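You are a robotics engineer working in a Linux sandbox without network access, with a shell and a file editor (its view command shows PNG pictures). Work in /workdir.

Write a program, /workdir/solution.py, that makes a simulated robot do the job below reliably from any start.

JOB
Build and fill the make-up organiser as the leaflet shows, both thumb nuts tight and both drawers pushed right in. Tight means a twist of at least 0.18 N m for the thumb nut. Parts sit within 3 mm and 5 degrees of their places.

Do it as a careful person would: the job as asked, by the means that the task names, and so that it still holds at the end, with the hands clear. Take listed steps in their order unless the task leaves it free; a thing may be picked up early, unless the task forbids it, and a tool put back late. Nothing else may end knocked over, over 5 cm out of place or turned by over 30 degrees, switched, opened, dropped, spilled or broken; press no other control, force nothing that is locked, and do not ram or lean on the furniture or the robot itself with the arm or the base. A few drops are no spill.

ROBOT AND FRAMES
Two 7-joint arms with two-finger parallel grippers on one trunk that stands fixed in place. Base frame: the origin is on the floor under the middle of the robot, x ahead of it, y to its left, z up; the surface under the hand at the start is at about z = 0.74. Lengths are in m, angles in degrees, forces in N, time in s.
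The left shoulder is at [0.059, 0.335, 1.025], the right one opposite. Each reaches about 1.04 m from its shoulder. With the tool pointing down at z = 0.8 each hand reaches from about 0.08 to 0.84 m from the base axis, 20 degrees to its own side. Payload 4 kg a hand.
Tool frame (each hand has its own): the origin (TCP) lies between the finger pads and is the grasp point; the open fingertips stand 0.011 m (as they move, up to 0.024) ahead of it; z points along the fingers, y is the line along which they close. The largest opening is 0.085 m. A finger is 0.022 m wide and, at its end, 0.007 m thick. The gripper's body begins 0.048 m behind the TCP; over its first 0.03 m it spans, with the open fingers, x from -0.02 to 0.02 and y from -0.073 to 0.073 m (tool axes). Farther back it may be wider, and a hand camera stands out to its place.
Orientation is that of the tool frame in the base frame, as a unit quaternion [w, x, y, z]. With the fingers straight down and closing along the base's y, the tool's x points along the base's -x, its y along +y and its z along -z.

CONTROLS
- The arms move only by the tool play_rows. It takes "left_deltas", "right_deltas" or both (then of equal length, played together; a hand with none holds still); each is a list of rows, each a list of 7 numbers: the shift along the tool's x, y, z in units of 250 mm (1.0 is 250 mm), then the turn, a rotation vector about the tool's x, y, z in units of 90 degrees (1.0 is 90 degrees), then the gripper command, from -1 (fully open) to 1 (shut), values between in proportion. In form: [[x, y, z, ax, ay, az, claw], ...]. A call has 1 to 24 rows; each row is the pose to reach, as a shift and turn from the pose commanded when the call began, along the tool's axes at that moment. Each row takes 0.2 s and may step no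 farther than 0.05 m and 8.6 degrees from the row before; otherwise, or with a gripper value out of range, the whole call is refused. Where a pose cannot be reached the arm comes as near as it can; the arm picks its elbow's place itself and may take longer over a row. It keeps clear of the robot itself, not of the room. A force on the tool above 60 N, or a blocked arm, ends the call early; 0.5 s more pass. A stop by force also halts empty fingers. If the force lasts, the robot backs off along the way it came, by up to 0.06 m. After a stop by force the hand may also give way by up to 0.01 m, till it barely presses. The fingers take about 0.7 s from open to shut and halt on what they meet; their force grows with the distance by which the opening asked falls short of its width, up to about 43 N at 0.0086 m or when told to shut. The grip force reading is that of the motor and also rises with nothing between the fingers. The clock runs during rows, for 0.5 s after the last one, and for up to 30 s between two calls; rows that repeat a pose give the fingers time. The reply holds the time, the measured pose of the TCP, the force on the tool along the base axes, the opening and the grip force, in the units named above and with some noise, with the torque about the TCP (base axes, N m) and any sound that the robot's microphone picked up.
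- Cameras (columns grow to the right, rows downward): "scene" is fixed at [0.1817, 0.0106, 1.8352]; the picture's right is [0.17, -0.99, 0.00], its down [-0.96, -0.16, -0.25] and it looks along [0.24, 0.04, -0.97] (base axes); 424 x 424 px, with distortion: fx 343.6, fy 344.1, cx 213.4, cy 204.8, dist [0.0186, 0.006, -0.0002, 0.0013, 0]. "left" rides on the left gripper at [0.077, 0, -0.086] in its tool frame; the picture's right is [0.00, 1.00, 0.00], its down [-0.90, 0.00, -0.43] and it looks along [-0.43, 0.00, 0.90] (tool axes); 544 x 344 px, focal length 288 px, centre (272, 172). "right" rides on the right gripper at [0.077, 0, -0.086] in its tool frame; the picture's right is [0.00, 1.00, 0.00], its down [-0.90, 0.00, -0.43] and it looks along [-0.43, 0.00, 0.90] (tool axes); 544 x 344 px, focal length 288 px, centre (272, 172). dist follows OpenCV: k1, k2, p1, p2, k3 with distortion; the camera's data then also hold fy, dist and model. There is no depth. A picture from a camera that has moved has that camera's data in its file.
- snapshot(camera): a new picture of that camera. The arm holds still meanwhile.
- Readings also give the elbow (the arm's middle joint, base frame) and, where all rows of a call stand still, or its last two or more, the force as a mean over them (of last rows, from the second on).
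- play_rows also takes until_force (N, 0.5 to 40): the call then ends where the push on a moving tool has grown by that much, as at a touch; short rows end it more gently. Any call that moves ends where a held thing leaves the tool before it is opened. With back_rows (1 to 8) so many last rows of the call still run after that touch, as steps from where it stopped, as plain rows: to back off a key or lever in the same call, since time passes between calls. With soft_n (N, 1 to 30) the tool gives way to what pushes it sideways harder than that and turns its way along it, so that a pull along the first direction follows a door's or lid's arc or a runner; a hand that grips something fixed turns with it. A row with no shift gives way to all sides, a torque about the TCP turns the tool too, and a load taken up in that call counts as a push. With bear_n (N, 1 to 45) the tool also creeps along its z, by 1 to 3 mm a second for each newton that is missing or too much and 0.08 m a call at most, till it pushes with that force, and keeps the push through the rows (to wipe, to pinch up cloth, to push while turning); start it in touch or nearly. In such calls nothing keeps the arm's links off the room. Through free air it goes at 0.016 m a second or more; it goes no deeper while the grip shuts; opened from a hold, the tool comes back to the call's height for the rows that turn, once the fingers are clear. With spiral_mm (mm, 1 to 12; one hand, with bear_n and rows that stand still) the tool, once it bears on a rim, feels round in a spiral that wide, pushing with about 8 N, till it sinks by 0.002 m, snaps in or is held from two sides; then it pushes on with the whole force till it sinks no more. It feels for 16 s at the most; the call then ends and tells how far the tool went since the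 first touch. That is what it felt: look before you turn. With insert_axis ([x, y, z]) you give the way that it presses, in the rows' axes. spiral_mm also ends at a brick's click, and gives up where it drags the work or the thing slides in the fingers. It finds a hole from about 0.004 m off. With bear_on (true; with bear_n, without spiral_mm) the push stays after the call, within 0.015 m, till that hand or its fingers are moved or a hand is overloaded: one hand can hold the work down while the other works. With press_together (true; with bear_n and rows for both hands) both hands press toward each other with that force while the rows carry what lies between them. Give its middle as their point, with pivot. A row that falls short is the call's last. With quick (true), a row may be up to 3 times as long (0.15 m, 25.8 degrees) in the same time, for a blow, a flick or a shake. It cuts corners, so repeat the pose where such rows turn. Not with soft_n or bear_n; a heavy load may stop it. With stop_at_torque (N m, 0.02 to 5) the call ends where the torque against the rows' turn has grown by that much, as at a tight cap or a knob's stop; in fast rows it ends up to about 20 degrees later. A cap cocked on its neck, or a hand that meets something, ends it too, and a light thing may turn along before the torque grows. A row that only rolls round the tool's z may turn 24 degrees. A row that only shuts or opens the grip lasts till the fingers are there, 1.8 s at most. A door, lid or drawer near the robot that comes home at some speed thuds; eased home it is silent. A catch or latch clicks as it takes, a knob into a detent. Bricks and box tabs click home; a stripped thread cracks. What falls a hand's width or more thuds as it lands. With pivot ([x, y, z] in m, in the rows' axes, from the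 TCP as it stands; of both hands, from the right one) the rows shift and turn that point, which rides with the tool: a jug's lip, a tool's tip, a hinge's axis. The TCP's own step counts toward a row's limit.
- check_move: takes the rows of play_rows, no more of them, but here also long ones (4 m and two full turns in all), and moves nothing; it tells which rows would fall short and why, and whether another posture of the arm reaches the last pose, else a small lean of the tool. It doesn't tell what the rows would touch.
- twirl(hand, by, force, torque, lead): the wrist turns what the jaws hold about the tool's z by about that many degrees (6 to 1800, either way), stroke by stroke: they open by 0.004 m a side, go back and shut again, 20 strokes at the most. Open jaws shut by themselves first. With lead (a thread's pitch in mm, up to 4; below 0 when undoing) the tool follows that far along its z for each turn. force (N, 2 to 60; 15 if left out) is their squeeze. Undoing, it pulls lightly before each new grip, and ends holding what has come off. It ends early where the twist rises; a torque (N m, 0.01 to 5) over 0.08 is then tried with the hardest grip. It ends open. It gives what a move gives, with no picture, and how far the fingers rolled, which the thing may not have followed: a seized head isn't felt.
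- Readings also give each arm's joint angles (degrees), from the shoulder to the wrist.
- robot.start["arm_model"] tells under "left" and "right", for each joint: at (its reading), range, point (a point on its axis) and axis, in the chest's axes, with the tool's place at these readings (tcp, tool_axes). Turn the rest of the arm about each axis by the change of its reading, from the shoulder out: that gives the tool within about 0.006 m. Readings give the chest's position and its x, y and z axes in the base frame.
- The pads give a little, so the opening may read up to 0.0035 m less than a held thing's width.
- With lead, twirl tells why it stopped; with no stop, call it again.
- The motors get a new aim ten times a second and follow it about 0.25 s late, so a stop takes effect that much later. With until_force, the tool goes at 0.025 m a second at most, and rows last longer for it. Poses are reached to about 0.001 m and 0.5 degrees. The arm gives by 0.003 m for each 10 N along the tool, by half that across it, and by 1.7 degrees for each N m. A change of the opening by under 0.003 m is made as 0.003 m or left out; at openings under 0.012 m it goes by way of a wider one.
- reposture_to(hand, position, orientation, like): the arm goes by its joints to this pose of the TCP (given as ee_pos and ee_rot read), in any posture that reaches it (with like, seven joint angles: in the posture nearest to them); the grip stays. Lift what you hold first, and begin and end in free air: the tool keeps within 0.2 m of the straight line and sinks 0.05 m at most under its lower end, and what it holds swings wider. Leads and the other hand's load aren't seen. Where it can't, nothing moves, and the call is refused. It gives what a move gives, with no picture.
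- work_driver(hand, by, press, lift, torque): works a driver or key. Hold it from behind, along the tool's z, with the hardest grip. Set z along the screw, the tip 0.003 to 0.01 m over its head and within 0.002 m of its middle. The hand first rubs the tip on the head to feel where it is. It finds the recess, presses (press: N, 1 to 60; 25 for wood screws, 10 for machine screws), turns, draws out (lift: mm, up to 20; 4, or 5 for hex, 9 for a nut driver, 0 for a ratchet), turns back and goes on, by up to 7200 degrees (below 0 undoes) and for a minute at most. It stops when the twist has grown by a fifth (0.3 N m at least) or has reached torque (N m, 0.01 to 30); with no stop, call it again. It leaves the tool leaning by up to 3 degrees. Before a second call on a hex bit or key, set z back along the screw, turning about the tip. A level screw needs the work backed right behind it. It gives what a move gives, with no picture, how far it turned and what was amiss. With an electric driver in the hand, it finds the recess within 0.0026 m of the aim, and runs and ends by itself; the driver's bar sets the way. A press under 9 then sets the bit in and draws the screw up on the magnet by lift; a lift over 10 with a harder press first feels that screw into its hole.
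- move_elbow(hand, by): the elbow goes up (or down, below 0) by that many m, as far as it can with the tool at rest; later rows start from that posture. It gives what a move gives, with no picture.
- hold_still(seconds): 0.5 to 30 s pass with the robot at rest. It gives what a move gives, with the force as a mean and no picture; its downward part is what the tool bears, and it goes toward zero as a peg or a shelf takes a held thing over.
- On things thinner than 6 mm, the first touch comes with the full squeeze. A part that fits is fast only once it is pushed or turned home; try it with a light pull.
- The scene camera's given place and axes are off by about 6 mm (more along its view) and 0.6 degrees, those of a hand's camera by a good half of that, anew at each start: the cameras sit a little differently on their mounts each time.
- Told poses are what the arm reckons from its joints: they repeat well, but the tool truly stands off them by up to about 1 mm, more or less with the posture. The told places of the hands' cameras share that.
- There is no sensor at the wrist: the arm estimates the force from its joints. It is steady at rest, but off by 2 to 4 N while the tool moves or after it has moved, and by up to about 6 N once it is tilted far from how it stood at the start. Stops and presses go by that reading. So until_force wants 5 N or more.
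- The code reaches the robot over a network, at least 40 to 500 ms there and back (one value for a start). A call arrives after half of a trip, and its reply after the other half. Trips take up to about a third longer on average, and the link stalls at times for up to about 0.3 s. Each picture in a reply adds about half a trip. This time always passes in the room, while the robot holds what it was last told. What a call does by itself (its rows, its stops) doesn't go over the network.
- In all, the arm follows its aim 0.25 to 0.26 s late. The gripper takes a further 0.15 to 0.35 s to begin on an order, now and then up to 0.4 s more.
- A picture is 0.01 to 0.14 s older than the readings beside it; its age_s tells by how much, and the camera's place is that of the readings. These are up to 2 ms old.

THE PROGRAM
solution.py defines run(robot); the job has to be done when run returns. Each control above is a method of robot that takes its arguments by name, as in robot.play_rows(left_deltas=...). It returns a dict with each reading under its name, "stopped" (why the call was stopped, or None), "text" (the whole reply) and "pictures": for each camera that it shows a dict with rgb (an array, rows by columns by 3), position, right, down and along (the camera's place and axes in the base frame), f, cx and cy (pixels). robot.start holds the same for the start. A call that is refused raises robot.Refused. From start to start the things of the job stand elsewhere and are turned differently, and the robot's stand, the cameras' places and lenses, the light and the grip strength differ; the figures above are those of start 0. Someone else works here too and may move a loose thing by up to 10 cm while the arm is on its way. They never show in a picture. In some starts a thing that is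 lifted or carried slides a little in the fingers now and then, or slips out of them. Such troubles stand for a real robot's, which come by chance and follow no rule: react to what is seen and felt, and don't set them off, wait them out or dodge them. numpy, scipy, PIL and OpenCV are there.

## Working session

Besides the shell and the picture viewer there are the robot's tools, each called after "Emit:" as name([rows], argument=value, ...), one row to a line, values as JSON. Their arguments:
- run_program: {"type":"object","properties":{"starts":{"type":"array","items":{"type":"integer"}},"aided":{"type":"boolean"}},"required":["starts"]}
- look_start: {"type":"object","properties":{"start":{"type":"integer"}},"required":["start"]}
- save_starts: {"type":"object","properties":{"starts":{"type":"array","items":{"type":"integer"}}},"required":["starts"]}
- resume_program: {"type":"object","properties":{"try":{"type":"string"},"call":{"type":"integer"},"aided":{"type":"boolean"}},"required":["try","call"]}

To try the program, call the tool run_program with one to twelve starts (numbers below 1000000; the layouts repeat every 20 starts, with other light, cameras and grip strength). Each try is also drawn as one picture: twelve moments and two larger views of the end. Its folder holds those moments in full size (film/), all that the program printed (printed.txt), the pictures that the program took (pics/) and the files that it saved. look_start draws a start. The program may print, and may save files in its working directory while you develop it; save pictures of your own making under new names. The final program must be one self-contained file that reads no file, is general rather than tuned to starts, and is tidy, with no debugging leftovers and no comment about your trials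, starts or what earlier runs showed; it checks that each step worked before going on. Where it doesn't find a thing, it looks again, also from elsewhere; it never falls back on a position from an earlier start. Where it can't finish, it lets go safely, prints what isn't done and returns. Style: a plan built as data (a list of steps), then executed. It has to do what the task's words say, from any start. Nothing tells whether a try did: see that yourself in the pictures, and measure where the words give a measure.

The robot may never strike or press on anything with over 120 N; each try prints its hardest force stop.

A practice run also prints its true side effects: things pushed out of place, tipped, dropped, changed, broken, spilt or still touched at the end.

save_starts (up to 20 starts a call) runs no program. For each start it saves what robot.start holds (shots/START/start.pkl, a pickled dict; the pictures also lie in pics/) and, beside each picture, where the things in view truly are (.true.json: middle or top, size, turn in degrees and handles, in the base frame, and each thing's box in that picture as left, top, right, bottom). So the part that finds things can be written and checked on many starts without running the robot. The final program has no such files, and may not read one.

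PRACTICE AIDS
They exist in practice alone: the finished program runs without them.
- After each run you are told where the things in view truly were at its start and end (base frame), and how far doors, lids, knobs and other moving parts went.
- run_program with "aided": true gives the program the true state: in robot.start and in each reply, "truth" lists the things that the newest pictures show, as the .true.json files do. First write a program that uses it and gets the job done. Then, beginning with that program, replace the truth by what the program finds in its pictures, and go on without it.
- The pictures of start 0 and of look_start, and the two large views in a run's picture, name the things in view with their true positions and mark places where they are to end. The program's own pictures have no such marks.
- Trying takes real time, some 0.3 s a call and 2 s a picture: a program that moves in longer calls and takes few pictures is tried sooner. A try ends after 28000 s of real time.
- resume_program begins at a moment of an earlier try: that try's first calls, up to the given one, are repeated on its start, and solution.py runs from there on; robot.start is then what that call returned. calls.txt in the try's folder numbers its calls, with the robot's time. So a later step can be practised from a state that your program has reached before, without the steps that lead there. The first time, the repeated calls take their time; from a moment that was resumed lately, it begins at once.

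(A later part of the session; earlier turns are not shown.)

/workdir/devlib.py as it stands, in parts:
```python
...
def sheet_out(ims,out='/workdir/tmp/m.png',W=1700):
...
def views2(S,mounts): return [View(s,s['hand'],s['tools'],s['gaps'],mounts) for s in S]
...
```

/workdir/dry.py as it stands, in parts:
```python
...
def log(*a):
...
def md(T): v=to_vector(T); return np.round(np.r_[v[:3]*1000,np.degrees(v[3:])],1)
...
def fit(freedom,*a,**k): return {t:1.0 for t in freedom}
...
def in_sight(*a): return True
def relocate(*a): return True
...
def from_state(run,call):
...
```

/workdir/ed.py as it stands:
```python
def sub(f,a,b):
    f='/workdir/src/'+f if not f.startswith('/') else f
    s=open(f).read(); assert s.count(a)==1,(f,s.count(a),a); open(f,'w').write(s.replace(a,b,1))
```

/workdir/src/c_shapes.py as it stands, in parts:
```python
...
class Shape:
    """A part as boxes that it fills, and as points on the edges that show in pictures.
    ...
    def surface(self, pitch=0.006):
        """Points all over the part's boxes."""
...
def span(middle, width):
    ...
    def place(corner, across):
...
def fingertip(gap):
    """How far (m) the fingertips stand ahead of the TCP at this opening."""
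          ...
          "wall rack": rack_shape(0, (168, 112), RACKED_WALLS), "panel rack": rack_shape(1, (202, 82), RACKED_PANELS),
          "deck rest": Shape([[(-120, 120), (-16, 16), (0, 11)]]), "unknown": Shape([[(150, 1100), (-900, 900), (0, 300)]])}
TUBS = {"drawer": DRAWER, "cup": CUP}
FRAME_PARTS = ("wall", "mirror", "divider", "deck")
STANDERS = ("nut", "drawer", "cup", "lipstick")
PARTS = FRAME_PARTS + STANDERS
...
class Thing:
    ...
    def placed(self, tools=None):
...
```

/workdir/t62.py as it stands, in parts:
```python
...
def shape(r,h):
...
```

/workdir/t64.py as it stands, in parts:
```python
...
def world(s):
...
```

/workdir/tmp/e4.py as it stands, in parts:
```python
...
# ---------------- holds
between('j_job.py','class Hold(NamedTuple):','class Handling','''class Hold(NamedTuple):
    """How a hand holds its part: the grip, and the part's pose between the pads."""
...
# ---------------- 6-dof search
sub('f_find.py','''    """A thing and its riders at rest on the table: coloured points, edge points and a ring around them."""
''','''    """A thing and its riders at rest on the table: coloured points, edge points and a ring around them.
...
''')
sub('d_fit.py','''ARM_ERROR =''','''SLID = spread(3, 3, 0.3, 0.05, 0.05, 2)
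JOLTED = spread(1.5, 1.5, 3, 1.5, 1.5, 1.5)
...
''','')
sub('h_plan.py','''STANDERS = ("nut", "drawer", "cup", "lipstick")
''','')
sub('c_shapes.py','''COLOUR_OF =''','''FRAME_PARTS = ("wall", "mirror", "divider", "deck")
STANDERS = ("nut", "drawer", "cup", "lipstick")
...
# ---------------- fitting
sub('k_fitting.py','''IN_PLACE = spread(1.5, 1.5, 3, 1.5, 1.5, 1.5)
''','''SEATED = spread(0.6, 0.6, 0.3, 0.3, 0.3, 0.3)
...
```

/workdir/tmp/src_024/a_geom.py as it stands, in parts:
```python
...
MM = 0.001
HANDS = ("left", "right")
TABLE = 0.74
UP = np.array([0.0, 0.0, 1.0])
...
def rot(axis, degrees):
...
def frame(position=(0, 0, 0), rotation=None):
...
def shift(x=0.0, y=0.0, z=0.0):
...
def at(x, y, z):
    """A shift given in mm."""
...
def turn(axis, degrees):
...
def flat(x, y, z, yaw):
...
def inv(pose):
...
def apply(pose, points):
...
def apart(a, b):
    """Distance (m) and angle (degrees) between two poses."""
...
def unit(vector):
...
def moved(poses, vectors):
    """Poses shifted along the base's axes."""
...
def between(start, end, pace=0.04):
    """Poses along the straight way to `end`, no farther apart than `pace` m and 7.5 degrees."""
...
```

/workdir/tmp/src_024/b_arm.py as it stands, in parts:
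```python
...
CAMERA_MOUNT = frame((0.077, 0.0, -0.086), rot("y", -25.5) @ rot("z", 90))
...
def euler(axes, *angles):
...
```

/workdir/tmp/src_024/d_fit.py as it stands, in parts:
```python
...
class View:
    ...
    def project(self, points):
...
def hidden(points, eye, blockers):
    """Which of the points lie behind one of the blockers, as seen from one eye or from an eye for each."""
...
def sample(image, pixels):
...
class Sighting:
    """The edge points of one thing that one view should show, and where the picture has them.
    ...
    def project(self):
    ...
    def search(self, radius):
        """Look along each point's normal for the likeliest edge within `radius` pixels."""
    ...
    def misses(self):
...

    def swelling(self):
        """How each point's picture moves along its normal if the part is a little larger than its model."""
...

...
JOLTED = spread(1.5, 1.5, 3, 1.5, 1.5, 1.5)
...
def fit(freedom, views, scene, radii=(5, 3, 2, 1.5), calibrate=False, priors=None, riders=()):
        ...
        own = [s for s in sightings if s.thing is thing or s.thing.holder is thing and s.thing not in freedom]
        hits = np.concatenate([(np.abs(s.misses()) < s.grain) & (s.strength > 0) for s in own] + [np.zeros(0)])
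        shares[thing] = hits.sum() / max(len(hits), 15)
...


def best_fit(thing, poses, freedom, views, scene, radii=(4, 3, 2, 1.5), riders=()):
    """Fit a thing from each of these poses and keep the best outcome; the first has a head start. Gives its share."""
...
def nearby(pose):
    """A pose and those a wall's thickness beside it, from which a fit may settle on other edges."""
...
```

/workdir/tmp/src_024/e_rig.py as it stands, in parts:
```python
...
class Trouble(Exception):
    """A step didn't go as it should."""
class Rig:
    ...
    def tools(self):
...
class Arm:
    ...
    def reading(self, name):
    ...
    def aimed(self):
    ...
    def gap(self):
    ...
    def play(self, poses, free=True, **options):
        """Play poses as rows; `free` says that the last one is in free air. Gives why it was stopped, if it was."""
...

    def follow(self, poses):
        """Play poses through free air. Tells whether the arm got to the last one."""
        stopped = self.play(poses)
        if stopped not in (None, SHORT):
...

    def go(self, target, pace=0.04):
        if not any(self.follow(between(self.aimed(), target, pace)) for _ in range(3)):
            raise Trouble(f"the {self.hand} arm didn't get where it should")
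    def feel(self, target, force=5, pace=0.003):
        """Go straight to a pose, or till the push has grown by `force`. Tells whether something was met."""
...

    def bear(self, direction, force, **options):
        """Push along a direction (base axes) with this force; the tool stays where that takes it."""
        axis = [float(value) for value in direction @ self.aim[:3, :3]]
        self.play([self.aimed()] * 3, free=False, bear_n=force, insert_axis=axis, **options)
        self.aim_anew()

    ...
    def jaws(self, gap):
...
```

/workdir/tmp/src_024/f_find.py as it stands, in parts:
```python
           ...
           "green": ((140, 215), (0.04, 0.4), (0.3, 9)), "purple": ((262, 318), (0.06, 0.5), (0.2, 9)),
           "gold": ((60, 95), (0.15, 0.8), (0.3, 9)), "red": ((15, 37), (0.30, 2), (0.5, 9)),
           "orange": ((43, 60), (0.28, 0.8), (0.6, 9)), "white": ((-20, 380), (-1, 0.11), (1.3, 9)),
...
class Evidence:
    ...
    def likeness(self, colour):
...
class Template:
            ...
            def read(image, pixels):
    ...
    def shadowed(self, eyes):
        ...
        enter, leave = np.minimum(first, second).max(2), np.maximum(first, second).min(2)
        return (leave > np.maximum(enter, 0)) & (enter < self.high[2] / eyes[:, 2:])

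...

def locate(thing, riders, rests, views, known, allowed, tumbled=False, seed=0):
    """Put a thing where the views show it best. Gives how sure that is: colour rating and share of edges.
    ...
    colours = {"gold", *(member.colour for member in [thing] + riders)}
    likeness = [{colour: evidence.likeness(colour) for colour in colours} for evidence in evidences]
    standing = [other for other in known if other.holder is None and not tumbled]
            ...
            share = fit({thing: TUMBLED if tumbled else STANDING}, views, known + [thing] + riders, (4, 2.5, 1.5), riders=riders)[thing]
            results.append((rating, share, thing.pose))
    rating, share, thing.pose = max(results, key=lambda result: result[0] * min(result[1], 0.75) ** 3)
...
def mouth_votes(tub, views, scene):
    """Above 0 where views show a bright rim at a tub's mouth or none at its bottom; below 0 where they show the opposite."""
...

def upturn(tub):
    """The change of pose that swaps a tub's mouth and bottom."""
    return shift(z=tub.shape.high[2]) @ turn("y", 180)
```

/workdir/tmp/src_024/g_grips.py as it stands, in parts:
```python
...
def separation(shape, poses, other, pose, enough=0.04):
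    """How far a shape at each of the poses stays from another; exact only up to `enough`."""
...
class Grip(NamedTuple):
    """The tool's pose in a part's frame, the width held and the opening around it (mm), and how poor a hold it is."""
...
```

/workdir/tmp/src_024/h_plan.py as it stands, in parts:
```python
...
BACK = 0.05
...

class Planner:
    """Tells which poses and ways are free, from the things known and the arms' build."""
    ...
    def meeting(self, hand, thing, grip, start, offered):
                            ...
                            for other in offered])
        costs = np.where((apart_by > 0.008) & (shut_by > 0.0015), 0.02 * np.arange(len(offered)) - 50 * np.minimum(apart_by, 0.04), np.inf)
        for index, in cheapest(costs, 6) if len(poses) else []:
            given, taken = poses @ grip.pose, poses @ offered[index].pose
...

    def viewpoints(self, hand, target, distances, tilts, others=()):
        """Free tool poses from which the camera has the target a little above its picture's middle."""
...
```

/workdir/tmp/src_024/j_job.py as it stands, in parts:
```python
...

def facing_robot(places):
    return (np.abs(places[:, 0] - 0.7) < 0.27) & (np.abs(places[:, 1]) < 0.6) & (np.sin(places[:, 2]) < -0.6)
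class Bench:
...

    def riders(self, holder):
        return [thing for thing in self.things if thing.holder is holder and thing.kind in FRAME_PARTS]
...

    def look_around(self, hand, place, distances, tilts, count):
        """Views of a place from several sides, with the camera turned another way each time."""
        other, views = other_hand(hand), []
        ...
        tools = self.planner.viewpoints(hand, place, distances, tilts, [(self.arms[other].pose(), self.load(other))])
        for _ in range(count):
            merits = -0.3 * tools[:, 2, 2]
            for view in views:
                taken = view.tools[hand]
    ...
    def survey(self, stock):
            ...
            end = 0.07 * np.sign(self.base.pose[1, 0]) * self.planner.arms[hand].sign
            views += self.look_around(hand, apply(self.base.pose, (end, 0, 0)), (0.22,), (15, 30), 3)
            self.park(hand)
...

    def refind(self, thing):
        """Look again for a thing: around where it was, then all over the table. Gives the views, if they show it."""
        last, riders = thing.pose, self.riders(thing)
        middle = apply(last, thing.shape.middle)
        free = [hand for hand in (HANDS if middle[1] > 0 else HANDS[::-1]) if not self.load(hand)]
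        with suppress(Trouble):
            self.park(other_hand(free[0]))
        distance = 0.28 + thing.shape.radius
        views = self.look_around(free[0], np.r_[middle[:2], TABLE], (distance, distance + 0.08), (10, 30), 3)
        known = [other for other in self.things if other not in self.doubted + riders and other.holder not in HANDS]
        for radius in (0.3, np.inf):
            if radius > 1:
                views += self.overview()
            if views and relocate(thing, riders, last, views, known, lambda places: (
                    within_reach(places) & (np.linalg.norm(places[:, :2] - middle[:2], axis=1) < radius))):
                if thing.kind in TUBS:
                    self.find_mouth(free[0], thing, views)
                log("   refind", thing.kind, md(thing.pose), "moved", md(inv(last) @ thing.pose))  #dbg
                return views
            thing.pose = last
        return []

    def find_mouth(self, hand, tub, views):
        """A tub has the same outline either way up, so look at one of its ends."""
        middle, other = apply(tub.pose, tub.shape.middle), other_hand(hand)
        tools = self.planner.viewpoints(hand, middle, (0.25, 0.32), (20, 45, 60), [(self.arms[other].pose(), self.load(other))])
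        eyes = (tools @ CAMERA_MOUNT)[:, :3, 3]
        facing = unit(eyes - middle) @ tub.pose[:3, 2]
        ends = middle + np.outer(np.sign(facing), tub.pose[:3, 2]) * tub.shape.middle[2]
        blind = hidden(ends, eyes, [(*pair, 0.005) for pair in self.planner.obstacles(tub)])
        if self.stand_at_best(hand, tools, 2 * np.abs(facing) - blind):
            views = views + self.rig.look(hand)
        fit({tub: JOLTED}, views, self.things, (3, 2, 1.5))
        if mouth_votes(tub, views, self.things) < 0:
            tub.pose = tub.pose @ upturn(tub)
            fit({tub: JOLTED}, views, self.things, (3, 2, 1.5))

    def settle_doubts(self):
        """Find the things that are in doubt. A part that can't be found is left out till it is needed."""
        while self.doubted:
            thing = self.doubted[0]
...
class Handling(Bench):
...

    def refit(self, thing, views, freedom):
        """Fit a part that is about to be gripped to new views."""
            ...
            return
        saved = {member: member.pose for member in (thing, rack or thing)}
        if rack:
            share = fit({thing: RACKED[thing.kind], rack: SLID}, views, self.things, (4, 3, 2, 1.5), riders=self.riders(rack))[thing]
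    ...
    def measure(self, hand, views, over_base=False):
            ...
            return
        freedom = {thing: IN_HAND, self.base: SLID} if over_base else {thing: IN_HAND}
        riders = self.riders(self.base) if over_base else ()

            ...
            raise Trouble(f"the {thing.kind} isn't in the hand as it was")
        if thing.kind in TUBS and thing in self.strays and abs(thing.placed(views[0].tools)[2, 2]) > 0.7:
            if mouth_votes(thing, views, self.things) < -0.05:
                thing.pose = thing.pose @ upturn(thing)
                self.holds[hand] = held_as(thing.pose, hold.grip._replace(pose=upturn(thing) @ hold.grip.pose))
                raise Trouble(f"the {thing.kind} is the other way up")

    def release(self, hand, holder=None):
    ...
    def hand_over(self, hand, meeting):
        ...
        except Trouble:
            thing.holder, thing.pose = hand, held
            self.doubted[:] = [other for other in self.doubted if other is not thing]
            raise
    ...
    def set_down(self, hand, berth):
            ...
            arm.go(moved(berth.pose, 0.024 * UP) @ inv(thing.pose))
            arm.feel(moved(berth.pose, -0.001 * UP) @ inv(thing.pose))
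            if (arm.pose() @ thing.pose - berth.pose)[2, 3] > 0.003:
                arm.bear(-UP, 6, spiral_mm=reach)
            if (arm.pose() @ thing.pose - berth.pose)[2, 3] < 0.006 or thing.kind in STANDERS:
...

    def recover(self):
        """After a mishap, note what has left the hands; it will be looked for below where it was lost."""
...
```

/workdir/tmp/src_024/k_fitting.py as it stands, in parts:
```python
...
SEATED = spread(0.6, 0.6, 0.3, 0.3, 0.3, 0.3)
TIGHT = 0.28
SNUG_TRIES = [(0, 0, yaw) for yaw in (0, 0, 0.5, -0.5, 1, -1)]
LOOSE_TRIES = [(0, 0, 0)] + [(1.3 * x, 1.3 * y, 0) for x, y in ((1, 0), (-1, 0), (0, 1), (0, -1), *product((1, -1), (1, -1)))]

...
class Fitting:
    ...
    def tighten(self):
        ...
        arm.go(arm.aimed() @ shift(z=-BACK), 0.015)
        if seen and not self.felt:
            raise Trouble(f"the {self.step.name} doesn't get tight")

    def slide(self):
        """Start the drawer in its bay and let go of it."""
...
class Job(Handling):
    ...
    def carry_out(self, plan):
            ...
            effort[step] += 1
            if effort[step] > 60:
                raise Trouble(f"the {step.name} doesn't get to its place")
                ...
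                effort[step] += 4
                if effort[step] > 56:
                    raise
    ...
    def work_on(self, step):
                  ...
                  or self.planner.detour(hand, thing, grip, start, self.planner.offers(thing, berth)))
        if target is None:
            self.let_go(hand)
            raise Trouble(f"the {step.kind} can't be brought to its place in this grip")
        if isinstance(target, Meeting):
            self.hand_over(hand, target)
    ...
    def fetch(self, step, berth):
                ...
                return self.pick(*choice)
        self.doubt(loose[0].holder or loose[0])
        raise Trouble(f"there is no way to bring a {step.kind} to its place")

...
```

```bash
cd /workdir && export OMP_NUM_THREADS=1; awk -F'|' '$1>=700 && $1<=790' runs/024_start3/log.txt | grep -v "stops so far" | cut -c1-170 | head -40; sed -n '508,520p' runs/024_start3/calls.log | cut -c1-200; python mv2.py 024_start5:450:raw:3 024_start2:310:raw:2 >/dev/null; cat > t66.py <<'E'
from t64 import *
run='024_start5'; S=load(run); V=[]
ims=[]
for s in S:
    if 440<s['call']<453:
        th=world(s); v=views2([s],s['mounts'])[0]; r=next(t for t in th if t.kind=='deck rest')
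        xs,ys=np.meshgrid(np.arange(-150,150,.25),np.arange(-50,50,.25)); P=apply(r.pose,np.stack([xs,ys,xs*0+11],-1).reshape(-1,3)*MM)
        im=sample(v.rgb,v.project(P)).reshape(*xs.shape,3).astype(np.uint8).copy()
        for x in range(-140,141,20): cv2.line(im,((x+150)*4,0),((x+150)*4,12),(255,0,0)); cv2.putText(im,str(x),((x+150)*4-12,26),0,.4,(255,255,0))
        for y in range(-40,41,10): cv2.line(im,(0,(y+50)*4),(12,(y+50)*4),(255,0,0))
        ims.append(im)
sheet_out(ims[:3],W=1210)
E
python t66.py
```

```text
701|    base 0.91 [ 0.33  2.5  -0.01  0.1  -0.09 -0.24]
701|    slide? 0.58 0.78 [ 0.99  0.68  2.7   0.39 -0.78  0.18]
701|    measure cup 2 0.78 held [ 1.01  0.17  4.64  0.06  0.21 -0.2 ] 0.0364
702|    advance [ 0.  0. 81.]  [ 0.39  1.32 79.81  0.16 -0.01  0.17] [-0.1, 0.1, -0.5]
705|    base 0.9 [-0.11  0.23  0.15  0.02 -0.04  0.05]
705|    no slide 0.76 0.74 [-0.    0.   -0.    0.02  0.04 -0.  ]
705|    measure cup 2 0.76 held [ 1.03  0.12  4.62  0.    0.21 -0.17] 0.0364
707|    advance [ 0.  0. -1.]  [-0.34  0.95  0.31  0.14 -0.01  0.09] [-0.3, 0.4, 1.9]
709| == checkpoint let go cup 1 clock 1843.6 real 1432
712|    base 0.9 [ 0.08  0.01  0.06  0.1   0.03 -0.04]
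712|    inspect cup 1 0.73 0.77 [-1.19 -0.97  1.98 -1.43  0.48 -0.16]
712| == checkpoint cup 2 clock 1844.7 real 1433
716|    refit cup 0.89 [ 0.16 -0.49 -0.   -0.   -0.    1.54]
720|    refit cup 0.89 [-0.09 -0.01  0.22 -0.02  0.01 -0.22]
721|    grasp right cup err [ 0.21 -0.41  0.26 -0.11  0.23  0.25] gap 0.0364 36 [  0.     0.   106.96   0.   180.     0.  ]
724|    measure cup 1 0.91 held [ 0.38 -0.08 -0.27 -0.07  0.05  0.01] 0.0364
724| == checkpoint held cup 2 clock 1864.1 real 1444
725| !! trouble the right arm was stopped: stopped in row 4 (right hand): the held thing left the tool; the commanded pose is now the measured one
725| == checkpoint trouble clock 1865.7 real 1445
726|    doubt cup purple
739|    below 0.13 [ 3.84 -1.71 -0.88  0.33 -1.03  1.07]
739|    located False 0.02 0.23 [ 293.43 -485.45  740.      0.     -0.      1.31]
739|    located True 0.03 0.28 [ 293.36 -511.3   840.78 -157.39   -9.63   58.49]
739|    located True 0.03 0.2 [ 229.94 -500.33  770.19  -58.17   -6.21 -160.07]
739|    located True 0.03 0.29 [ 293.14 -520.23  839.52    6.16 -137.88  -22.16]
739|    located True 0.04 0.22 [ 230.48 -495.25  773.01   -0.53   39.3    10.81]
781|    below 0.09 [ 4.49 -1.44 -0.78  0.65 -1.36  0.53]
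781|    located False 0.03 0.45 [ 582.53 1003.64  740.     -0.     -0.    -89.98]
781|    located True 0.1 0.73 [577.58 941.75 827.84 -92.04  73.07  29.84]
781|    located True 0.11 0.7 [565.42 950.03 804.88 -12.71 -97.58 143.52]
781|    located True 0.1 0.7 [ 575.64  983.76  792.98 -107.15   15.52  -12.78]
781|    located True 0.13 0.64 [558.99 887.3  857.49 -93.54  71.81  30.96]
781| !! missing cup
781|    doubt cup purple
781| !! trouble the cup is nowhere to be seen
781| == checkpoint trouble clock 1965.3 real 1531
713 1850.6 play_rows right {'right_deltas': 20} p[622.7, -272.4, 997.1] F[-0.6, 1.3, -0.7] M[-0.44, -0.07, 0.04] g0.0504/0.0 q[12, 35, 15, 68, -12, 75, 7]  ['stops so far: 4, the hardest at 66 N']
714 1854.6 play_rows right {'right_deltas': 17} p[403.3, -459.0, 896.5] F[-0.8, -0.2, 0.1] M[-0.1, -0.13, 0.27] g0.0504/0.1 q[-24, 19, -4, 114, 2, 47, 130]  ['stops so far: 4, the hardest at 66 N']
715 1855.6 hold_still None {'seconds': 0.5}  ['stops so far: 4, the hardest at 66 N']
717 1856.7 play_rows right {'right_deltas': 1} p[403.4, -459.1, 890.5] F[0.3, -0.6, 0.5] M[0.05, 0.07, 0.21] g0.0504/0.2 q[-24, 20, -5, 115, 3, 46, 131]  ['stops so far: 4, the hardest at 66 N']
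718 1859.1 play_rows right {'right_deltas': 9, 'until_force': 8} p[404.1, -458.9, 846.7] F[-0.3, -0.9, -0.1] M[0.12, -0.02, 0.17] g0.0504/0.0 q[-24, 25, -5, 118, 4, 37, 130]  ['stops so far: 4, the ha
719 1860.2 hold_still None {'seconds': 0.5}  ['stops so far: 4, the hardest at 66 N']
721 1861.8 play_rows right {'right_deltas': 1} p[404.1, -458.9, 846.8] F[-0.1, -1.2, 0.1] M[0.13, 0.01, 0.18] g0.0364/39.8 q[-24, 25, -5, 118, 4, 37, 130]  ['stops so far: 4, the hardest at 66 N']
722 1863.0 play_rows right {'right_deltas': 3} p[404.0, -458.5, 876.5] F[0.5, -0.5, -2.3] M[-0.13, -0.02, 0.2] g0.0364/39.9 q[-25, 22, -5, 116, 3, 43, 130]  ['stops so far: 4, the hardest at 66 N']
723 1864.1 hold_still None {'seconds': 0.5}  ['stops so far: 4, the hardest at 66 N']
725 1865.7 play_rows right {'right_deltas': 18} p[403.8, -459.0, 960.6] F[0.6, -0.6, -1.6] M[-0.01, 0.04, 0.27] g0.0/30.6 q[-26, 14, -6, 108, 2, 58, 131] stopped in row 4 (right hand): the held thing 
726 1867.3 hold_still None {'seconds': 1}  ['heard: thud', 'stops so far: 4, the hardest at 66 N']
727 1868.3 play_rows right {'right_deltas': 2} p[403.7, -458.9, 991.3] F[0.4, -1.2, -0.8] M[0.07, -0.01, 0.19] g0.0/29.9 q[-26, 12, -6, 104, 2, 64, 132]  ['stops so far: 4, the hardest at 66 N']
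728 1871.6 play_rows left {'left_deltas': 13} p[388.4, 579.7, 1109.5] F[-0.1, 2.9, 0.0] M[-0.12, -0.1, -0.02] g0.085/0.1 q[-40, 1, 13, 100, -22, 65, 59]  ['stops so far: 4, the hardest at 66 N']
```

View /workdir/tmp/m.png

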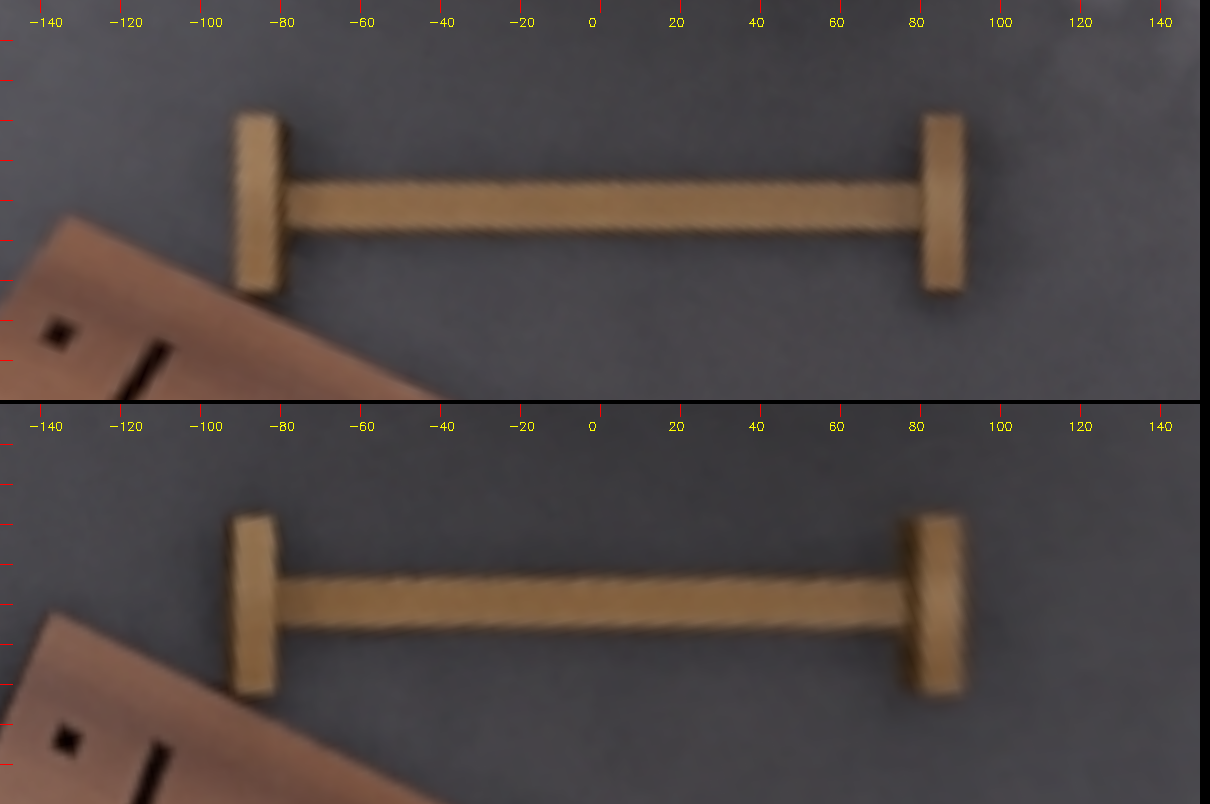

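```bash
cd /workdir && cp -r src tmp/src_024b && cat > e1.py <<'E'
from ed import sub
# ---- guards
sub('e_rig.py','''    def follow(self, poses):
        """Play poses through free air. Tells whether the arm got to the last one."""
        stopped = self.play(poses)''','''    def follow(self, poses, **options):
        """Play poses through free air. Tells whether the arm got to the last one."""
        stopped = self.play(poses, **options)''')
sub('e_rig.py','''    def go(self, target, pace=0.04):
        if not any(self.follow(between(self.aimed(), target, pace)) for _ in range(3)):''','''    def go(self, target):
        """Go slowly and straight to a pose close by, with nothing to be met on the way."""
        if not any(self.follow(between(self.aimed(), target, 0.01), until_force=20) for _ in range(3)):''')
sub('e_rig.py','''    def bear(self, direction, force, **options):
        """Push along a direction (base axes) with this force; the tool stays where that takes it."""
        axis = [float(value) for value in direction @ self.aim[:3, :3]]
        self.play([self.aimed()] * 3, free=False, bear_n=force, insert_axis=axis, **options)
''','''    def bear(self, force, way=0 * UP, **options):
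        """Push down with this force, and meanwhile shift by `way`; the tool stays where that takes it."""
        rows = [self.aimed()] * 2 + list(between(self.aimed(), moved(self.aimed(), way), max(np.linalg.norm(way) / 17, MM)))
        self.play(rows, free=False, bear_n=force, insert_axis=[float(value) for value in -self.aim[2, :3]], **options)
''')
import re
for f in ('j_job.py','k_fitting.py'):
    s=open('src/'+f).read()
    s=re.sub(r'(\.go\(.*), 0\.015\)',r'\1)',s).replace('.bear(-UP, ','.bear(')
    open('src/'+f,'w').write(s)
sub('c_shapes.py','''"deck rest": Shape([[(-120, 120), (-16, 16), (0, 11)]]), "unknown": Shape([[(150, 1100), (-900, 900), (0, 300)]])}''',
'''"deck rest": Shape([[(-86, 86), (-7, 7), (0, 8)]] + [[span(x, 13), (-23, 23), (0, 11)] for x in (-86, 86)]),
          "unknown": Shape([[(150, 1100), (-900, 900), (0, 300)]])}''')
# ---- way up
sub('d_fit.py','''    def swelling(self):''','''    def hits(self):
        return (np.abs(self.misses()) < self.grain) & (self.strength > 0)

    def swelling(self):''')
sub('d_fit.py','''np.concatenate([(np.abs(s.misses()) < s.grain) & (s.strength > 0) for s in own] + [np.zeros(0)])''','''np.concatenate([sighting.hits() for sighting in own] + [np.zeros(0)])''')
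sub('f_find.py','''(enter < self.high[2] / eyes[:, 2:])''','''(enter * eyes[:, 2:] < self.high[2])''')
sub('f_find.py','''def upturn(tub):
    """The change of pose that swaps a tub's mouth and bottom."""
    return shift(z=tub.shape.high[2]) @ turn("y", 180)''','''def upturn(thing):
    """The change of pose that swaps a thing's top and bottom."""
    return shift(z=thing.shape.high[2]) @ turn("y", 180)


def is_upturned(thing, views, scene, margin):
    """Whether close views have more of the edges of a nut or a tub if it is taken to be the other way up."""
    pose, support = thing.pose, np.zeros(2)
    for index, start in enumerate((pose, pose @ upturn(thing)) if thing.kind in REVERSIBLE else ()):
        best_fit(thing, nearby(start), JOLTED, views, scene)
        for sighting in [Sighting(thing, view, scene) for view in views]:
            if len(sighting.points):
                sighting.search(round(3 * sighting.grain) / 2)
                support[index] += (1.4 * sighting.hits() - 0.4).sum()
    thing.pose = pose
    if thing.kind in REVERSIBLE: log("   way up", thing.kind, len(views), support.round())  #dbg
    return support[1] > support[0] + margin''')
sub('c_shapes.py','''FRAME_PARTS = (''','''REVERSIBLE = ("nut", *TUBS)
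FRAME_PARTS = (''')
sub('f_find.py','''"red": ((15, 37)''','''"brass": ((67, 95), (0.27, 0.8), (0.3, 9)),
           "red": ((15, 37)''')
sub('f_find.py','''    likeness = [{colour: evidence.likeness(colour) for colour in colours} for evidence in evidences]''',
'''    likeness = [{colour: evidence.likeness("brass" if tumbled and colour == "gold" else colour) for colour in colours}
                for evidence in evidences]''')
sub('f_find.py','''            results.append((rating, share, thing.pose))''','''            results.append((rating, share - tumbled * np.clip(50 * sunk(thing, known) - 0.15, 0, 0.3), thing.pose))''')
sub('f_find.py','''def locate(thing,''','''def sunk(thing, others):
    """How deep a thing reaches into the table or into one of the others."""
    bodies = [(TABLE_TOP, shift(z=TABLE))] + [(other.shape, other.placed()) for other in others]
    return -min(separation(thing.shape, thing.pose[None], *body, 0)[0] for body in bodies)


def locate(thing,''')
E
python e1.py && grep -n "\.go(\|\.bear(" src/*.py | cut -c1-170; sed -n 1,12p src/f_find.py; cat dry.py | head -90
```

```text
src/j_job.py:180:            arm.go(shift(z=max(1.13 - arm.aimed()[2, 3], 0)) @ arm.aimed())
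src/j_job.py:325:        arm.go(start)
src/j_job.py:336:            arm.go(start)
src/j_job.py:350:        self.arms[hand].go(moved(self.arms[hand].aimed(), LIFT[-1]))
src/j_job.py:401:        arm.go(arm.aimed() @ shift(z=-BACK))
src/j_job.py:417:        giver.go(giver.aimed() @ shift(z=-BACK))
src/j_job.py:427:            arm.go(moved(berth.pose, 0.024 * UP) @ inv(thing.pose))
src/j_job.py:430:                arm.bear(6, spiral_mm=reach)
src/j_job.py:445:                    arm.go(arm.aimed() @ shift(z=-0.03))
src/k_fitting.py:138:        self.arm.bear(8, spiral_mm=2)
src/k_fitting.py:155:            self.arm.go(moved(self.arm.pose(), 0.006 * UP))
src/k_fitting.py:231:            arm.go(self.seat() @ flat(0, 0, 0.0055 + fingertip(0.026), yaw) @ turn("x", 180))
src/k_fitting.py:237:        arm.go(arm.aimed() @ shift(z=-BACK))
src/k_fitting.py:281:        arm.go(arm.pose() @ inv(push) @ at(0, -8, 0) @ push)
src/k_fitting.py:282:        arm.go(arm.aimed() @ shift(z=-BACK))


# ---------------------------------------------------------------- finding parts on the table

# Ranges of hue (degrees), saturation and brightness, all against the table's grey.
COLOURS = {"pine": ((55, 75), (0.11, 0.40), (1.0, 9)), "oak": ((52, 72), (0.14, 0.42), (0.35, 1.7)),
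           "cherry": ((41, 57), (0.12, 0.38), (0.7, 9)), "pink": ((5, 43), (0.07, 0.32), (0.5, 9)),
           "green": ((140, 215), (0.04, 0.4), (0.3, 9)), "purple": ((262, 318), (0.06, 0.5), (0.2, 9)),
           "gold": ((60, 95), (0.15, 0.8), (0.3, 9)), "brass": ((67, 95), (0.27, 0.8), (0.3, 9)),
           "red": ((15, 37), (0.30, 2), (0.5, 9)),
           "orange": ((43, 60), (0.28, 0.8), (0.6, 9)), "white": ((-20, 380), (-1, 0.11), (1.3, 9)),
           "black": ((-20, 380), (-1, 0.2), (-1, 0.72))}
"""dry.py N...  kinematic dry run of the plan on layout N (tmp/worldN.pkl);  dry.py RUN:CALL from a checkpoint"""
import glob,pickle,sys,time,traceback
for f in sorted(glob.glob('/workdir/src/*.py')): exec(compile(open(f).read(),f,'exec'),globals())
np.set_printoptions(precision=2,suppress=True,linewidth=180)
DEV={}; VERB='-v' in sys.argv; OUT=[]
def log(*a):
    if a[0]=='!! trouble' and OUT[-1:]!=['[%s]'%a[1]]: OUT.append('[%s]'%a[1])
    if VERB: print(*a)
def md(T): v=to_vector(T); return np.round(np.r_[v[:3]*1000,np.degrees(v[3:])],1)
def called(*a): pass
def pictured(*a): pass
def checkpoint(job,tag): log('==',tag)
def fit(freedom,*a,**k): return {t:1.0 for t in freedom}
def locate(*a,**k): return 1,1
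def seems_gone(*a): return False
def in_sight(*a): return True
def relocate(*a): return True
class Fake:
    class Refused(Exception): pass
    def __init__(s,model,tools):
        s.model=model; s.tools=dict(tools); s.gap={h:.085 for h in HANDS}; s.width={h:0 for h in HANDS}; s.kin={h:Kinematics(model,h) for h in HANDS}; s.rows=0
        s.start={**model,**s.read()}
    def read(s):
        r={'stopped':None,'text':'','clock':s.rows*.2}
        for h in HANDS:
            T=s.tools[h]; x,y,z,w=Rotation.from_matrix(T[:3,:3]).as_quat(); j=s.kin[h].solve(T[None])
            r.update({h+'_ee_pos':T[:3,3].copy(),h+'_ee_rot':[w,x,y,z],h+'_finger_gap':s.gap[h],h+'_joint angles':s.kin[h].as_read(j[0]),h+'_elbow':s.kin[h].bones(j)[0][0],h+'_ft_force':[0,0,0],h+'_wrist_torque':[0,0,0],h+'_finger_force':0})
        return r
    def play_rows(s,**k):
        for h in HANDS:
            if h+'_deltas' in k:
                R=np.array(k[h+'_deltas']); s.rows+=len(R)+3
                P=[np.eye(4)]+[from_vector(np.r_[r[:3]*.25,r[3:6]*np.pi/2]) for r in R]
                for a,b in zip(P,P[1:]):
                    d,an=apart(a,b)
                    if d>.05 or an>8.6 and not (d<.005 and an<24): raise s.Refused('step %.3f %.1f'%(d,an))
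                s.tools[h]=s.tools[h]@P[-1]; s.gap[h]=(1-R[-1,6])/2*.085 or s.width[h]
        return s.read()
    def hold_still(s,**k): s.rows+=3; return s.read()
    def move_elbow(s,**k): return s.read()
    def twirl(s,hand,**k): s.gap[hand]=.035; return {**s.read(),'stopped':'torque asked'}
    def snapshot(s,camera):
        C=s.tools[camera]@CAMERA_MOUNT; s.rows+=2
        return {'pictures':{camera:dict(rgb=np.zeros((8,8,3)),f=288,cx=272,cy=172,position=C[:3,3],right=C[:3,0],down=C[:3,1],along=C[:3,2])}}
def note(x): OUT.append(x); log('##',x)
def spy(cls,name,fn):
    old=getattr(cls,name)
    def new(self,*a,**k):
        return fn(old,self,*a,**k)
    setattr(cls,name,new)
def _grasp(old,self,hand,thing,grip,*a,**k):
    self.rig.robot.width[hand]=grip.width*MM; note(hand[0].upper()+thing.kind[:2]); return old(self,hand,thing,grip,*a,**k)
def _watch(old,self,*a,**k):
    r=old(self,*a,**k)
    if not r: note('(blind)')
    return r
spy(Job,'release',lambda old,self,hand,*a:(old(self,hand,*a),self.rig.robot.width.update({hand:0}))[0]); spy(Job,'grasp',_grasp); spy(Job,'watch',_watch)
spy(Job,'hand_over',lambda old,self,*a:(note('(over)'),old(self,*a))[1]); spy(Job,'set_down',lambda old,self,*a:(note('(down)'),old(self,*a))[1])
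if os.path.exists('/workdir/dry_patch.py') if (os:=__import__('os')) else 0: exec(open('/workdir/dry_patch.py').read())
MODEL=pickle.load(open('/workdir/shots/0/start.pkl','rb')); MODEL={k:MODEL[k] for k in ('arm_model','chest position')}
def from_state(run,call):
    st=pickle.load(open(sorted(glob.glob(f'/workdir/runs/{run}*'),key=len)[0]+'/states.pkl','rb'))[int(call)]
    job=Job(Fake(st['model'],{h:shift(*o)@aim for h,(o,aim,c) in st['arms'].items()}))
    job.things+=[Thing(k,p,c) for k,c,p,h in st['things']]
    for t,(k,c,p,h) in zip(job.things,st['things']): t.holder=job.things[h] if isinstance(h,int) else h
    job.base=job.things[0]; job.planner.level=job.base.pose[2,3]-.016; e=st['extra']; job.holds={h:Hold(Grip(*g),p) for h,(g,p,s) in e['holds'].items()} if 'doubted' in e else {}; job.planner.area=e['area']; job.seated={k:Fitting(job,'left',p,job.things[i],inv(at(*p.seat))@job.things[i].pose) for k,i in e['seated'].items() for p in PLAN if p.name==k}; job.origins={t:t.placed(job.rig.tools()) for t in job.things}
    for h in HANDS:
        if job.load(h): job.rig.robot.width[h]=job.rig.robot.gap[h]=job.holds[h].grip.width*MM; job.arms[h].claw=1
    job.rig.call('hold_still'); return job
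def from_layout(n):
    job=Job(Fake(MODEL,{h:overhead(.42,.58*(1 if h=='left' else -1)) for h in HANDS})); rack=None
    for k,c,p in pickle.load(open(f'/workdir/tmp/world{n}.pkl','rb')):
        if k not in('wall','mirror','divider'): d=TABLE+rests_of(k)[0][2,3]-p[2,3]
        p=shift(z=d)@p; t=Thing(k,p,c); job.things.append(t)
        if 'rack' in k: rack=t
        if k in('wall','mirror','divider'): t.holder,t.pose=rack,inv(rack.pose)@p
        if k=='deck': job.things.append(Thing('deck rest',p@shift(z=-.011)))
    job.base=job.things[0]; job.planner.level=job.base.pose[2,3]-.016; job.planner.area=cv2.convexHull(np.array([t.placed()[:2,3] for t in job.things],np.float32)); return job
if __name__=='__main__':
    for a in sys.argv[1:]:
        if a[0]=='-': continue
        job=from_state(*a.split(':')) if ':' in a else from_layout(int(a)); OUT.clear(); t0=time.time()
        for step in PLAN:
            if step.name in job.seated: continue
            try: job.carry_out([step])
            except Trouble as e:
                note('!!%s'%(step.name))
                if VERB: traceback.print_exc()
                t=next((t for t in job.things if t.holder in HANDS),None) or next(t for t in job.things if t.kind==step.kind and t.holder is not job.base and step.colour in (None,t.colour))
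                t.holder,t.pose=job.base,at(*step.seat); job.seated[step.name]=Fitting(job,'left',step,t,np.eye(4))
```

```bash
cd /workdir && cat > e2.py <<'E'
from ed import sub
s=open('src/j_job.py').read()
a=s.index('    def refind(self, thing):'); b=s.index('    def find_mouth(self')
s=s[:a]+'''    def refind(self, thing):
        """Look again for a thing: around where it was, then all over the table. Gives the views, if they show it."""
        last, riders = thing.pose, self.riders(thing)
        middle, mistaken = apply(last, thing.shape.middle), []
        with suppress(Trouble):
            self.park(other_hand(self.free_hand(middle)))
        distance = 0.28 + thing.shape.radius
        views = self.look_around(self.free_hand(middle), np.r_[middle[:2], TABLE + 0.01], (distance, distance + 0.08), (10, 30), 3)
        known = [other for other in self.things if other not in self.doubted + riders and other.holder not in HANDS]
        for radius in (0.3, np.inf):
            if radius > 1:
                views += self.overview()
            for _ in range(3):
                if not (views and relocate(thing, riders, last, views, known, around(middle, radius, mistaken))):
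                    break
                if thing.kind not in PARTS or self.examine(thing, views, known):
                    log("   refind", thing.kind, md(thing.pose), "moved", md(inv(last) @ thing.pose))  #dbg
                    return views
                mistaken.append(apply(thing.pose, thing.shape.middle))
            thing.pose = last
        return []

    def examine(self, thing, views, known):
        """Add close views of a part that was found from afar. Tells whether they show it too."""
        first, middle = thing.pose, apply(thing.pose, thing.shape.middle)
        hand, nearest = self.free_hand(middle), 0.15 + 0.7 * thing.shape.radius
        ignored, self.planner.ignored = self.planner.ignored, []
        with suppress(Trouble):
            self.park(other_hand(hand))
        close = self.look_around(hand, middle, (nearest, nearest + 0.06), (15, 35), 2, thing)
        views += close
        found = relocate(thing, [], first, views, known, around(middle, 0.06))
        if found and thing.kind in TUBS:
            self.find_mouth(hand, thing, views)
        if found and is_upturned(thing, close, self.things, 20 * (thing.kind in TUBS)):
            thing.pose = thing.pose @ upturn(thing)
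        if found and in_sight(thing, close, self.things):
            found = fit({thing: JOLTED}, close, self.things, (3, 2, 1.5))[thing] > 0.5
        log("   examined", found, md(thing.pose))  #dbg
        if not found:
            thing.pose, self.planner.ignored = first, ignored
        return found

'''+s[b:]
open('src/j_job.py','w').write(s)
sub('j_job.py','''def facing_robot(places):''','''def around(place, radius, shunned=()):
    """A test for places within reach that are near to one place, and not at any of some others."""
    def allowed(places):
        distances = [np.linalg.norm(places[:, :2] - centre[:2], axis=1) for centre in (place, *shunned)]
        return within_reach(places) & (distances[0] < radius) & np.all(np.greater(distances[1:], 0.025), 0)
    return allowed


def facing_robot(places):''')
sub('j_job.py','''    def riders(self, holder):''','''    def free_hand(self, place):
        return next(hand for hand in (HANDS if place[1] > 0 else HANDS[::-1]) if not self.load(hand))

    def riders(self, holder):''')
sub('j_job.py','''    def look_around(self, hand, place, distances, tilts, count):
        """Views of a place from several sides, with the camera turned another way each time."""''','''    def look_around(self, hand, place, distances, tilts, count, thing=None):
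        """Views of a place, or of the thing there, from several sides, with the camera turned another way each time."""''')
sub('j_job.py','''        for _ in range(count):
            merits = -0.3 * tools[:, 2, 2]
''','''        blind = hidden((tools @ CAMERA_MOUNT)[:, :3, 3], place, [(*pair, 0) for pair in self.planner.obstacles(thing)])
        for _ in range(count):
            merits = -0.3 * tools[:, 2, 2] - 0.7 * blind
''')
sub('j_job.py','''(0.22,), (15, 30), 3)''','''(0.22,), (15, 30), 3, self.base)''')
sub('j_job.py','''            return
        saved = {member''','''            return
        self.check_way_up(thing, views)
        saved = {member''')
sub('j_job.py','''    def refit(self, thing, views, freedom):''','''    def turn_over(self, thing):
        """Note that a part is the other way up than was thought."""
        thing.pose = thing.pose @ upturn(thing)
        if thing.holder in HANDS:
            grip = self.holds[thing.holder].grip
            self.holds[thing.holder] = held_as(thing.pose, grip._replace(pose=upturn(thing) @ grip.pose))

    def check_way_up(self, thing, views):
        if thing in self.strays and is_upturned(thing, views, self.things, 12):
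            self.turn_over(thing)
            raise Trouble(f"the {thing.kind} is the other way up")

    def refit(self, thing, views, freedom):''')
sub('j_job.py','''            return
        freedom = {thing: IN_HAND, self.base''','''            return
        self.check_way_up(thing, views)
        before = thing.pose
        freedom = {thing: IN_HAND, self.base''')
sub('j_job.py','''        if thing.kind in TUBS and thing in self.strays and abs(thing.placed(views[0].tools)[2, 2]) > 0.7:
            if mouth_votes(thing, views, self.things) < -0.05:
                thing.pose = thing.pose @ upturn(thing)
                self.holds[hand] = held_as(thing.pose, hold.grip._replace(pose=upturn(thing) @ hold.grip.pose))
                raise Trouble(f"the {thing.kind} is the other way up")
''','''        if apart(before, thing.pose)[1] > 12:
            raise Trouble(f"the {thing.kind} has turned in the fingers")
''')
sub('j_job.py','''            thing.holder, thing.pose = hand, held
            self.doubted''','''            upturned = (inv(giver.pose() @ held) @ thing.pose)[2, 2] < 0
            thing.holder, thing.pose = hand, held
            if upturned:
                self.turn_over(thing)
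            self.doubted''')
sub('j_job.py','''arm.feel(moved(berth.pose, -0.001 * UP) @ inv(thing.pose))''','''arm.feel(moved(berth.pose, -0.003 * UP) @ inv(thing.pose))''')
sub('j_job.py','''    def recover(self):''','''    def drag(self, thing, hand, touch, way):
        """Press on a part with shut fingers and draw it along the table."""
        arm, tool = self.arms[hand], thing.placed() @ touch.pose
        arm.jaws(0)
        self.make_room(hand, [tool, moved(tool, way)])
        self.travel(hand, tool @ shift(z=-BACK))
        self.lose(thing)
        if arm.feel(tool @ shift(z=0.008)):
            arm.bear(8, way)
            thing.pose = moved(laid_flat(thing), way)
        log("   drag", hand, thing.kind, way, md(inv(tool) @ arm.pose()), arm.reading("ft_force"))  #dbg
        arm.go(moved(arm.aimed(), BACK * UP))

    def recover(self):''')
sub('h_plan.py','''class Planner:''','''def laid_flat(thing):
    """The pose in which a part that is propped up lies on the table once it has lost its prop."""
    pose, shape = thing.placed(), thing.shape
    axis = pose[:3, (shape.high - shape.low).argmin() if thing.kind in FRAME_PARTS else np.abs(pose[2, :3]).argmax()]
    level = Rotation.align_vectors([np.copysign(UP, axis[2])], [axis])[0].as_matrix() @ pose[:3, :3]
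    lying = frame(apply(pose, shape.middle), level) @ shift(*-shape.middle)
    return moved(lying, (TABLE - apply(lying, shape.corners)[:, 2].min()) * UP)


class Planner:''')
sub('h_plan.py','''    def viewpoints(self''','''    def dragging(self, thing):
        """Which hand is to draw a part into the open, how it touches the part, and the shift; or None."""
        pose, lying, shape, obstacles = thing.placed(), laid_flat(thing), thing.shape, self.obstacles(thing)
        cloud, middle = apply(pose, shape.surface(0.004)), apply(pose, shape.middle)
        ways = np.array([length * rot("z", yaw)[:, 0] for length in (0.03, 0.05, 0.08, 0.12) for yaw in range(0, 360, 20)])
        inside = np.array([cv2.pointPolygonTest(self.area, tuple(middle[:2] + way[:2]), True) for way in ways])
        gaps = np.min([separation(shape, moved([lying] * len(ways), ways), *pair) for pair in obstacles], 0)
        costs = 10 * np.linalg.norm(ways, axis=1) + 2 * np.exp(-gaps / 0.015) + 30 * np.maximum(0.02 - inside, 0)
        costs[(gaps < 0.008) | (inside < -0.04)] = np.inf
        for pair, share in product(obstacles, (0.1, 0.2, 0.35, 0.5, 0.75)):
            swept = separation(shape, moved([pose] * len(ways), share * ways + 0.002 * UP), *pair, 0)
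            costs[swept < min(separation(shape, pose[None], *pair, 0)[0], 0) - 0.002] = np.inf
        turns = euler("ZYZ", *np.array(list(product(range(0, 360, 45), (179, 160, 140), range(0, 360, 45)))).T)
        for index, in cheapest(costs, 15):
            way = ways[index]
            ahead = middle + 0.3 * unit(way) * ((cloud - middle) @ unit(way)).max()
            spot = cloud[(cloud[:, 2] - np.linalg.norm((cloud - ahead)[:, :2], axis=1)).argmax()]
            fall = min(apply(lying, shape.corners)[:, 2].max() - spot[2], 0) * UP
            touches = [Grip(inv(pose) @ frame(spot + 0.011 * np.hypot(*axes[2, :2]) * UP, axes) @ shift(z=-fingertip(0)), 0, 0, 0)
                       for axes in turns]
            efforts = np.array([self.rate(hand, thing, touches, Berth(pose, np.array([0 * UP, way, way + fall]))) for hand in HANDS])
            for side, which in cheapest(efforts, 1) if spot[2] < TABLE + 0.065 else []:
                if any(np.isfinite(self.rate(hand, thing, grips_of(thing.kind), Berth(moved(lying, way), LIFT))).any()
                       for hand in HANDS):
                    return HANDS[side], touches[which], way
        return None

    def viewpoints(self''')
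sub('h_plan.py','''        costs = np.where((apart_by > 0.008) & (shut_by > 0.0015), 0.02 * np.arange(len(offered)) - 50 * np.minimum(apart_by, 0.04), np.inf)
''','''        costs = 0.02 * np.arange(len(offered)) - 50 * np.minimum(apart_by, 0.04) + 3 * ((apart_by < 0.008) | (shut_by < 0.0015))
        costs[(apart_by < 0.005) | (shut_by < -0.001)] = np.inf
''')
sub('k_fitting.py','''        self.doubt(loose[0].holder or loose[0])
''','''        for thing in loose:
            choice = thing.holder is None and self.planner.dragging(thing)
            if choice:
                return self.drag(thing, *choice)
        self.doubt(loose[0].holder or loose[0])
''')
sub('k_fitting.py','''        if target is None:
            self.let_go(hand)
''','''        if target is None:
            self.planner.failed_grips.append((thing, self.holds[hand].grip))
            self.let_go(hand)
''')
sub('k_fitting.py','''            arm.go(self.seat() @ flat(0, 0, 0.0055''','''            arm.jaws(max(arm.gap(), 0.032))
            arm.go(self.seat() @ flat(0, 0, 0.0055''')
sub('k_fitting.py','''        if seen and not self.felt:
            raise''','''        if seen and not self.felt:
            if self.height() > 5:
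                self.give_up()
            raise''')
sub('k_fitting.py','''            if effort[step] > 60:''','''            if effort[step] > EFFORT:''')
sub('k_fitting.py','''                if effort[step] > 56:''','''                if effort[step] >= EFFORT:''')
sub('k_fitting.py','''TIGHT = 0.28
''','''TIGHT = 0.28
EFFORT = 60
''')
E
python e2.py && python mk.py && export OMP_NUM_THREADS=1 && cat > t67.py <<'E'
import sys; B=sys.argv[1:]; sys.argv=['x']
exec(open('dry.py').read().split("if __name__=='__main__':")[0])
for spec in B:
    run,call,name=spec.split(':'); job=from_state(run,call); P=job.planner; step=next(s for s in PLAN if s.name==name)
    t=[t for t in job.things if step.takes(t) and t.holder is None][-1]; t0=time.time()
    berth = Berth(job.base.pose @ at(*step.seat), np.array(step.way) * MM @ job.base.pose[:3, :3].T)
    f=P.fetching([t],berth); c=P.dragging(t); print(spec,'fetch',bool(f),c and (c[0],md(inv(job.base.pose)@t.pose@c[1].pose),c[2]@job.base.pose[:3,:3]),round(time.time()-t0,1))
    if c: t.pose=moved(laid_flat(t),c[2]); print('   then',bool(P.fetching([t],berth)))
E
python t67.py "024_start5:190:wall 4" "024_start10:194:wall 4" 024_start2:313:deck 024_start5:453:deck "024_start7:420:thumb nut 2"
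```

```text
024_start5:190:wall 4 fetch False ('left', array([-135.7,  120.5,   22.6,   91.7,  139.7,   24.2]), array([ 0.  ,  0.03, -0.  ])) 0.7
   then True
024_start10:194:wall 4 fetch False None 0.2
024_start2:313:deck fetch False ('left', array([ -57.9, -133.2,   15.9,  160. ,    0.6,   -0.1]), array([-0.02,  0.05,  0.  ])) 1.6
   then True
024_start5:453:deck fetch True None 0.6
024_start7:420:thumb nut 2 fetch False ('right', array([-281.2,  -36.1,   24.1,  -58.2,  150.3,   10.1]), array([-0.  , -0.03,  0.  ])) 2.6
   then True
```

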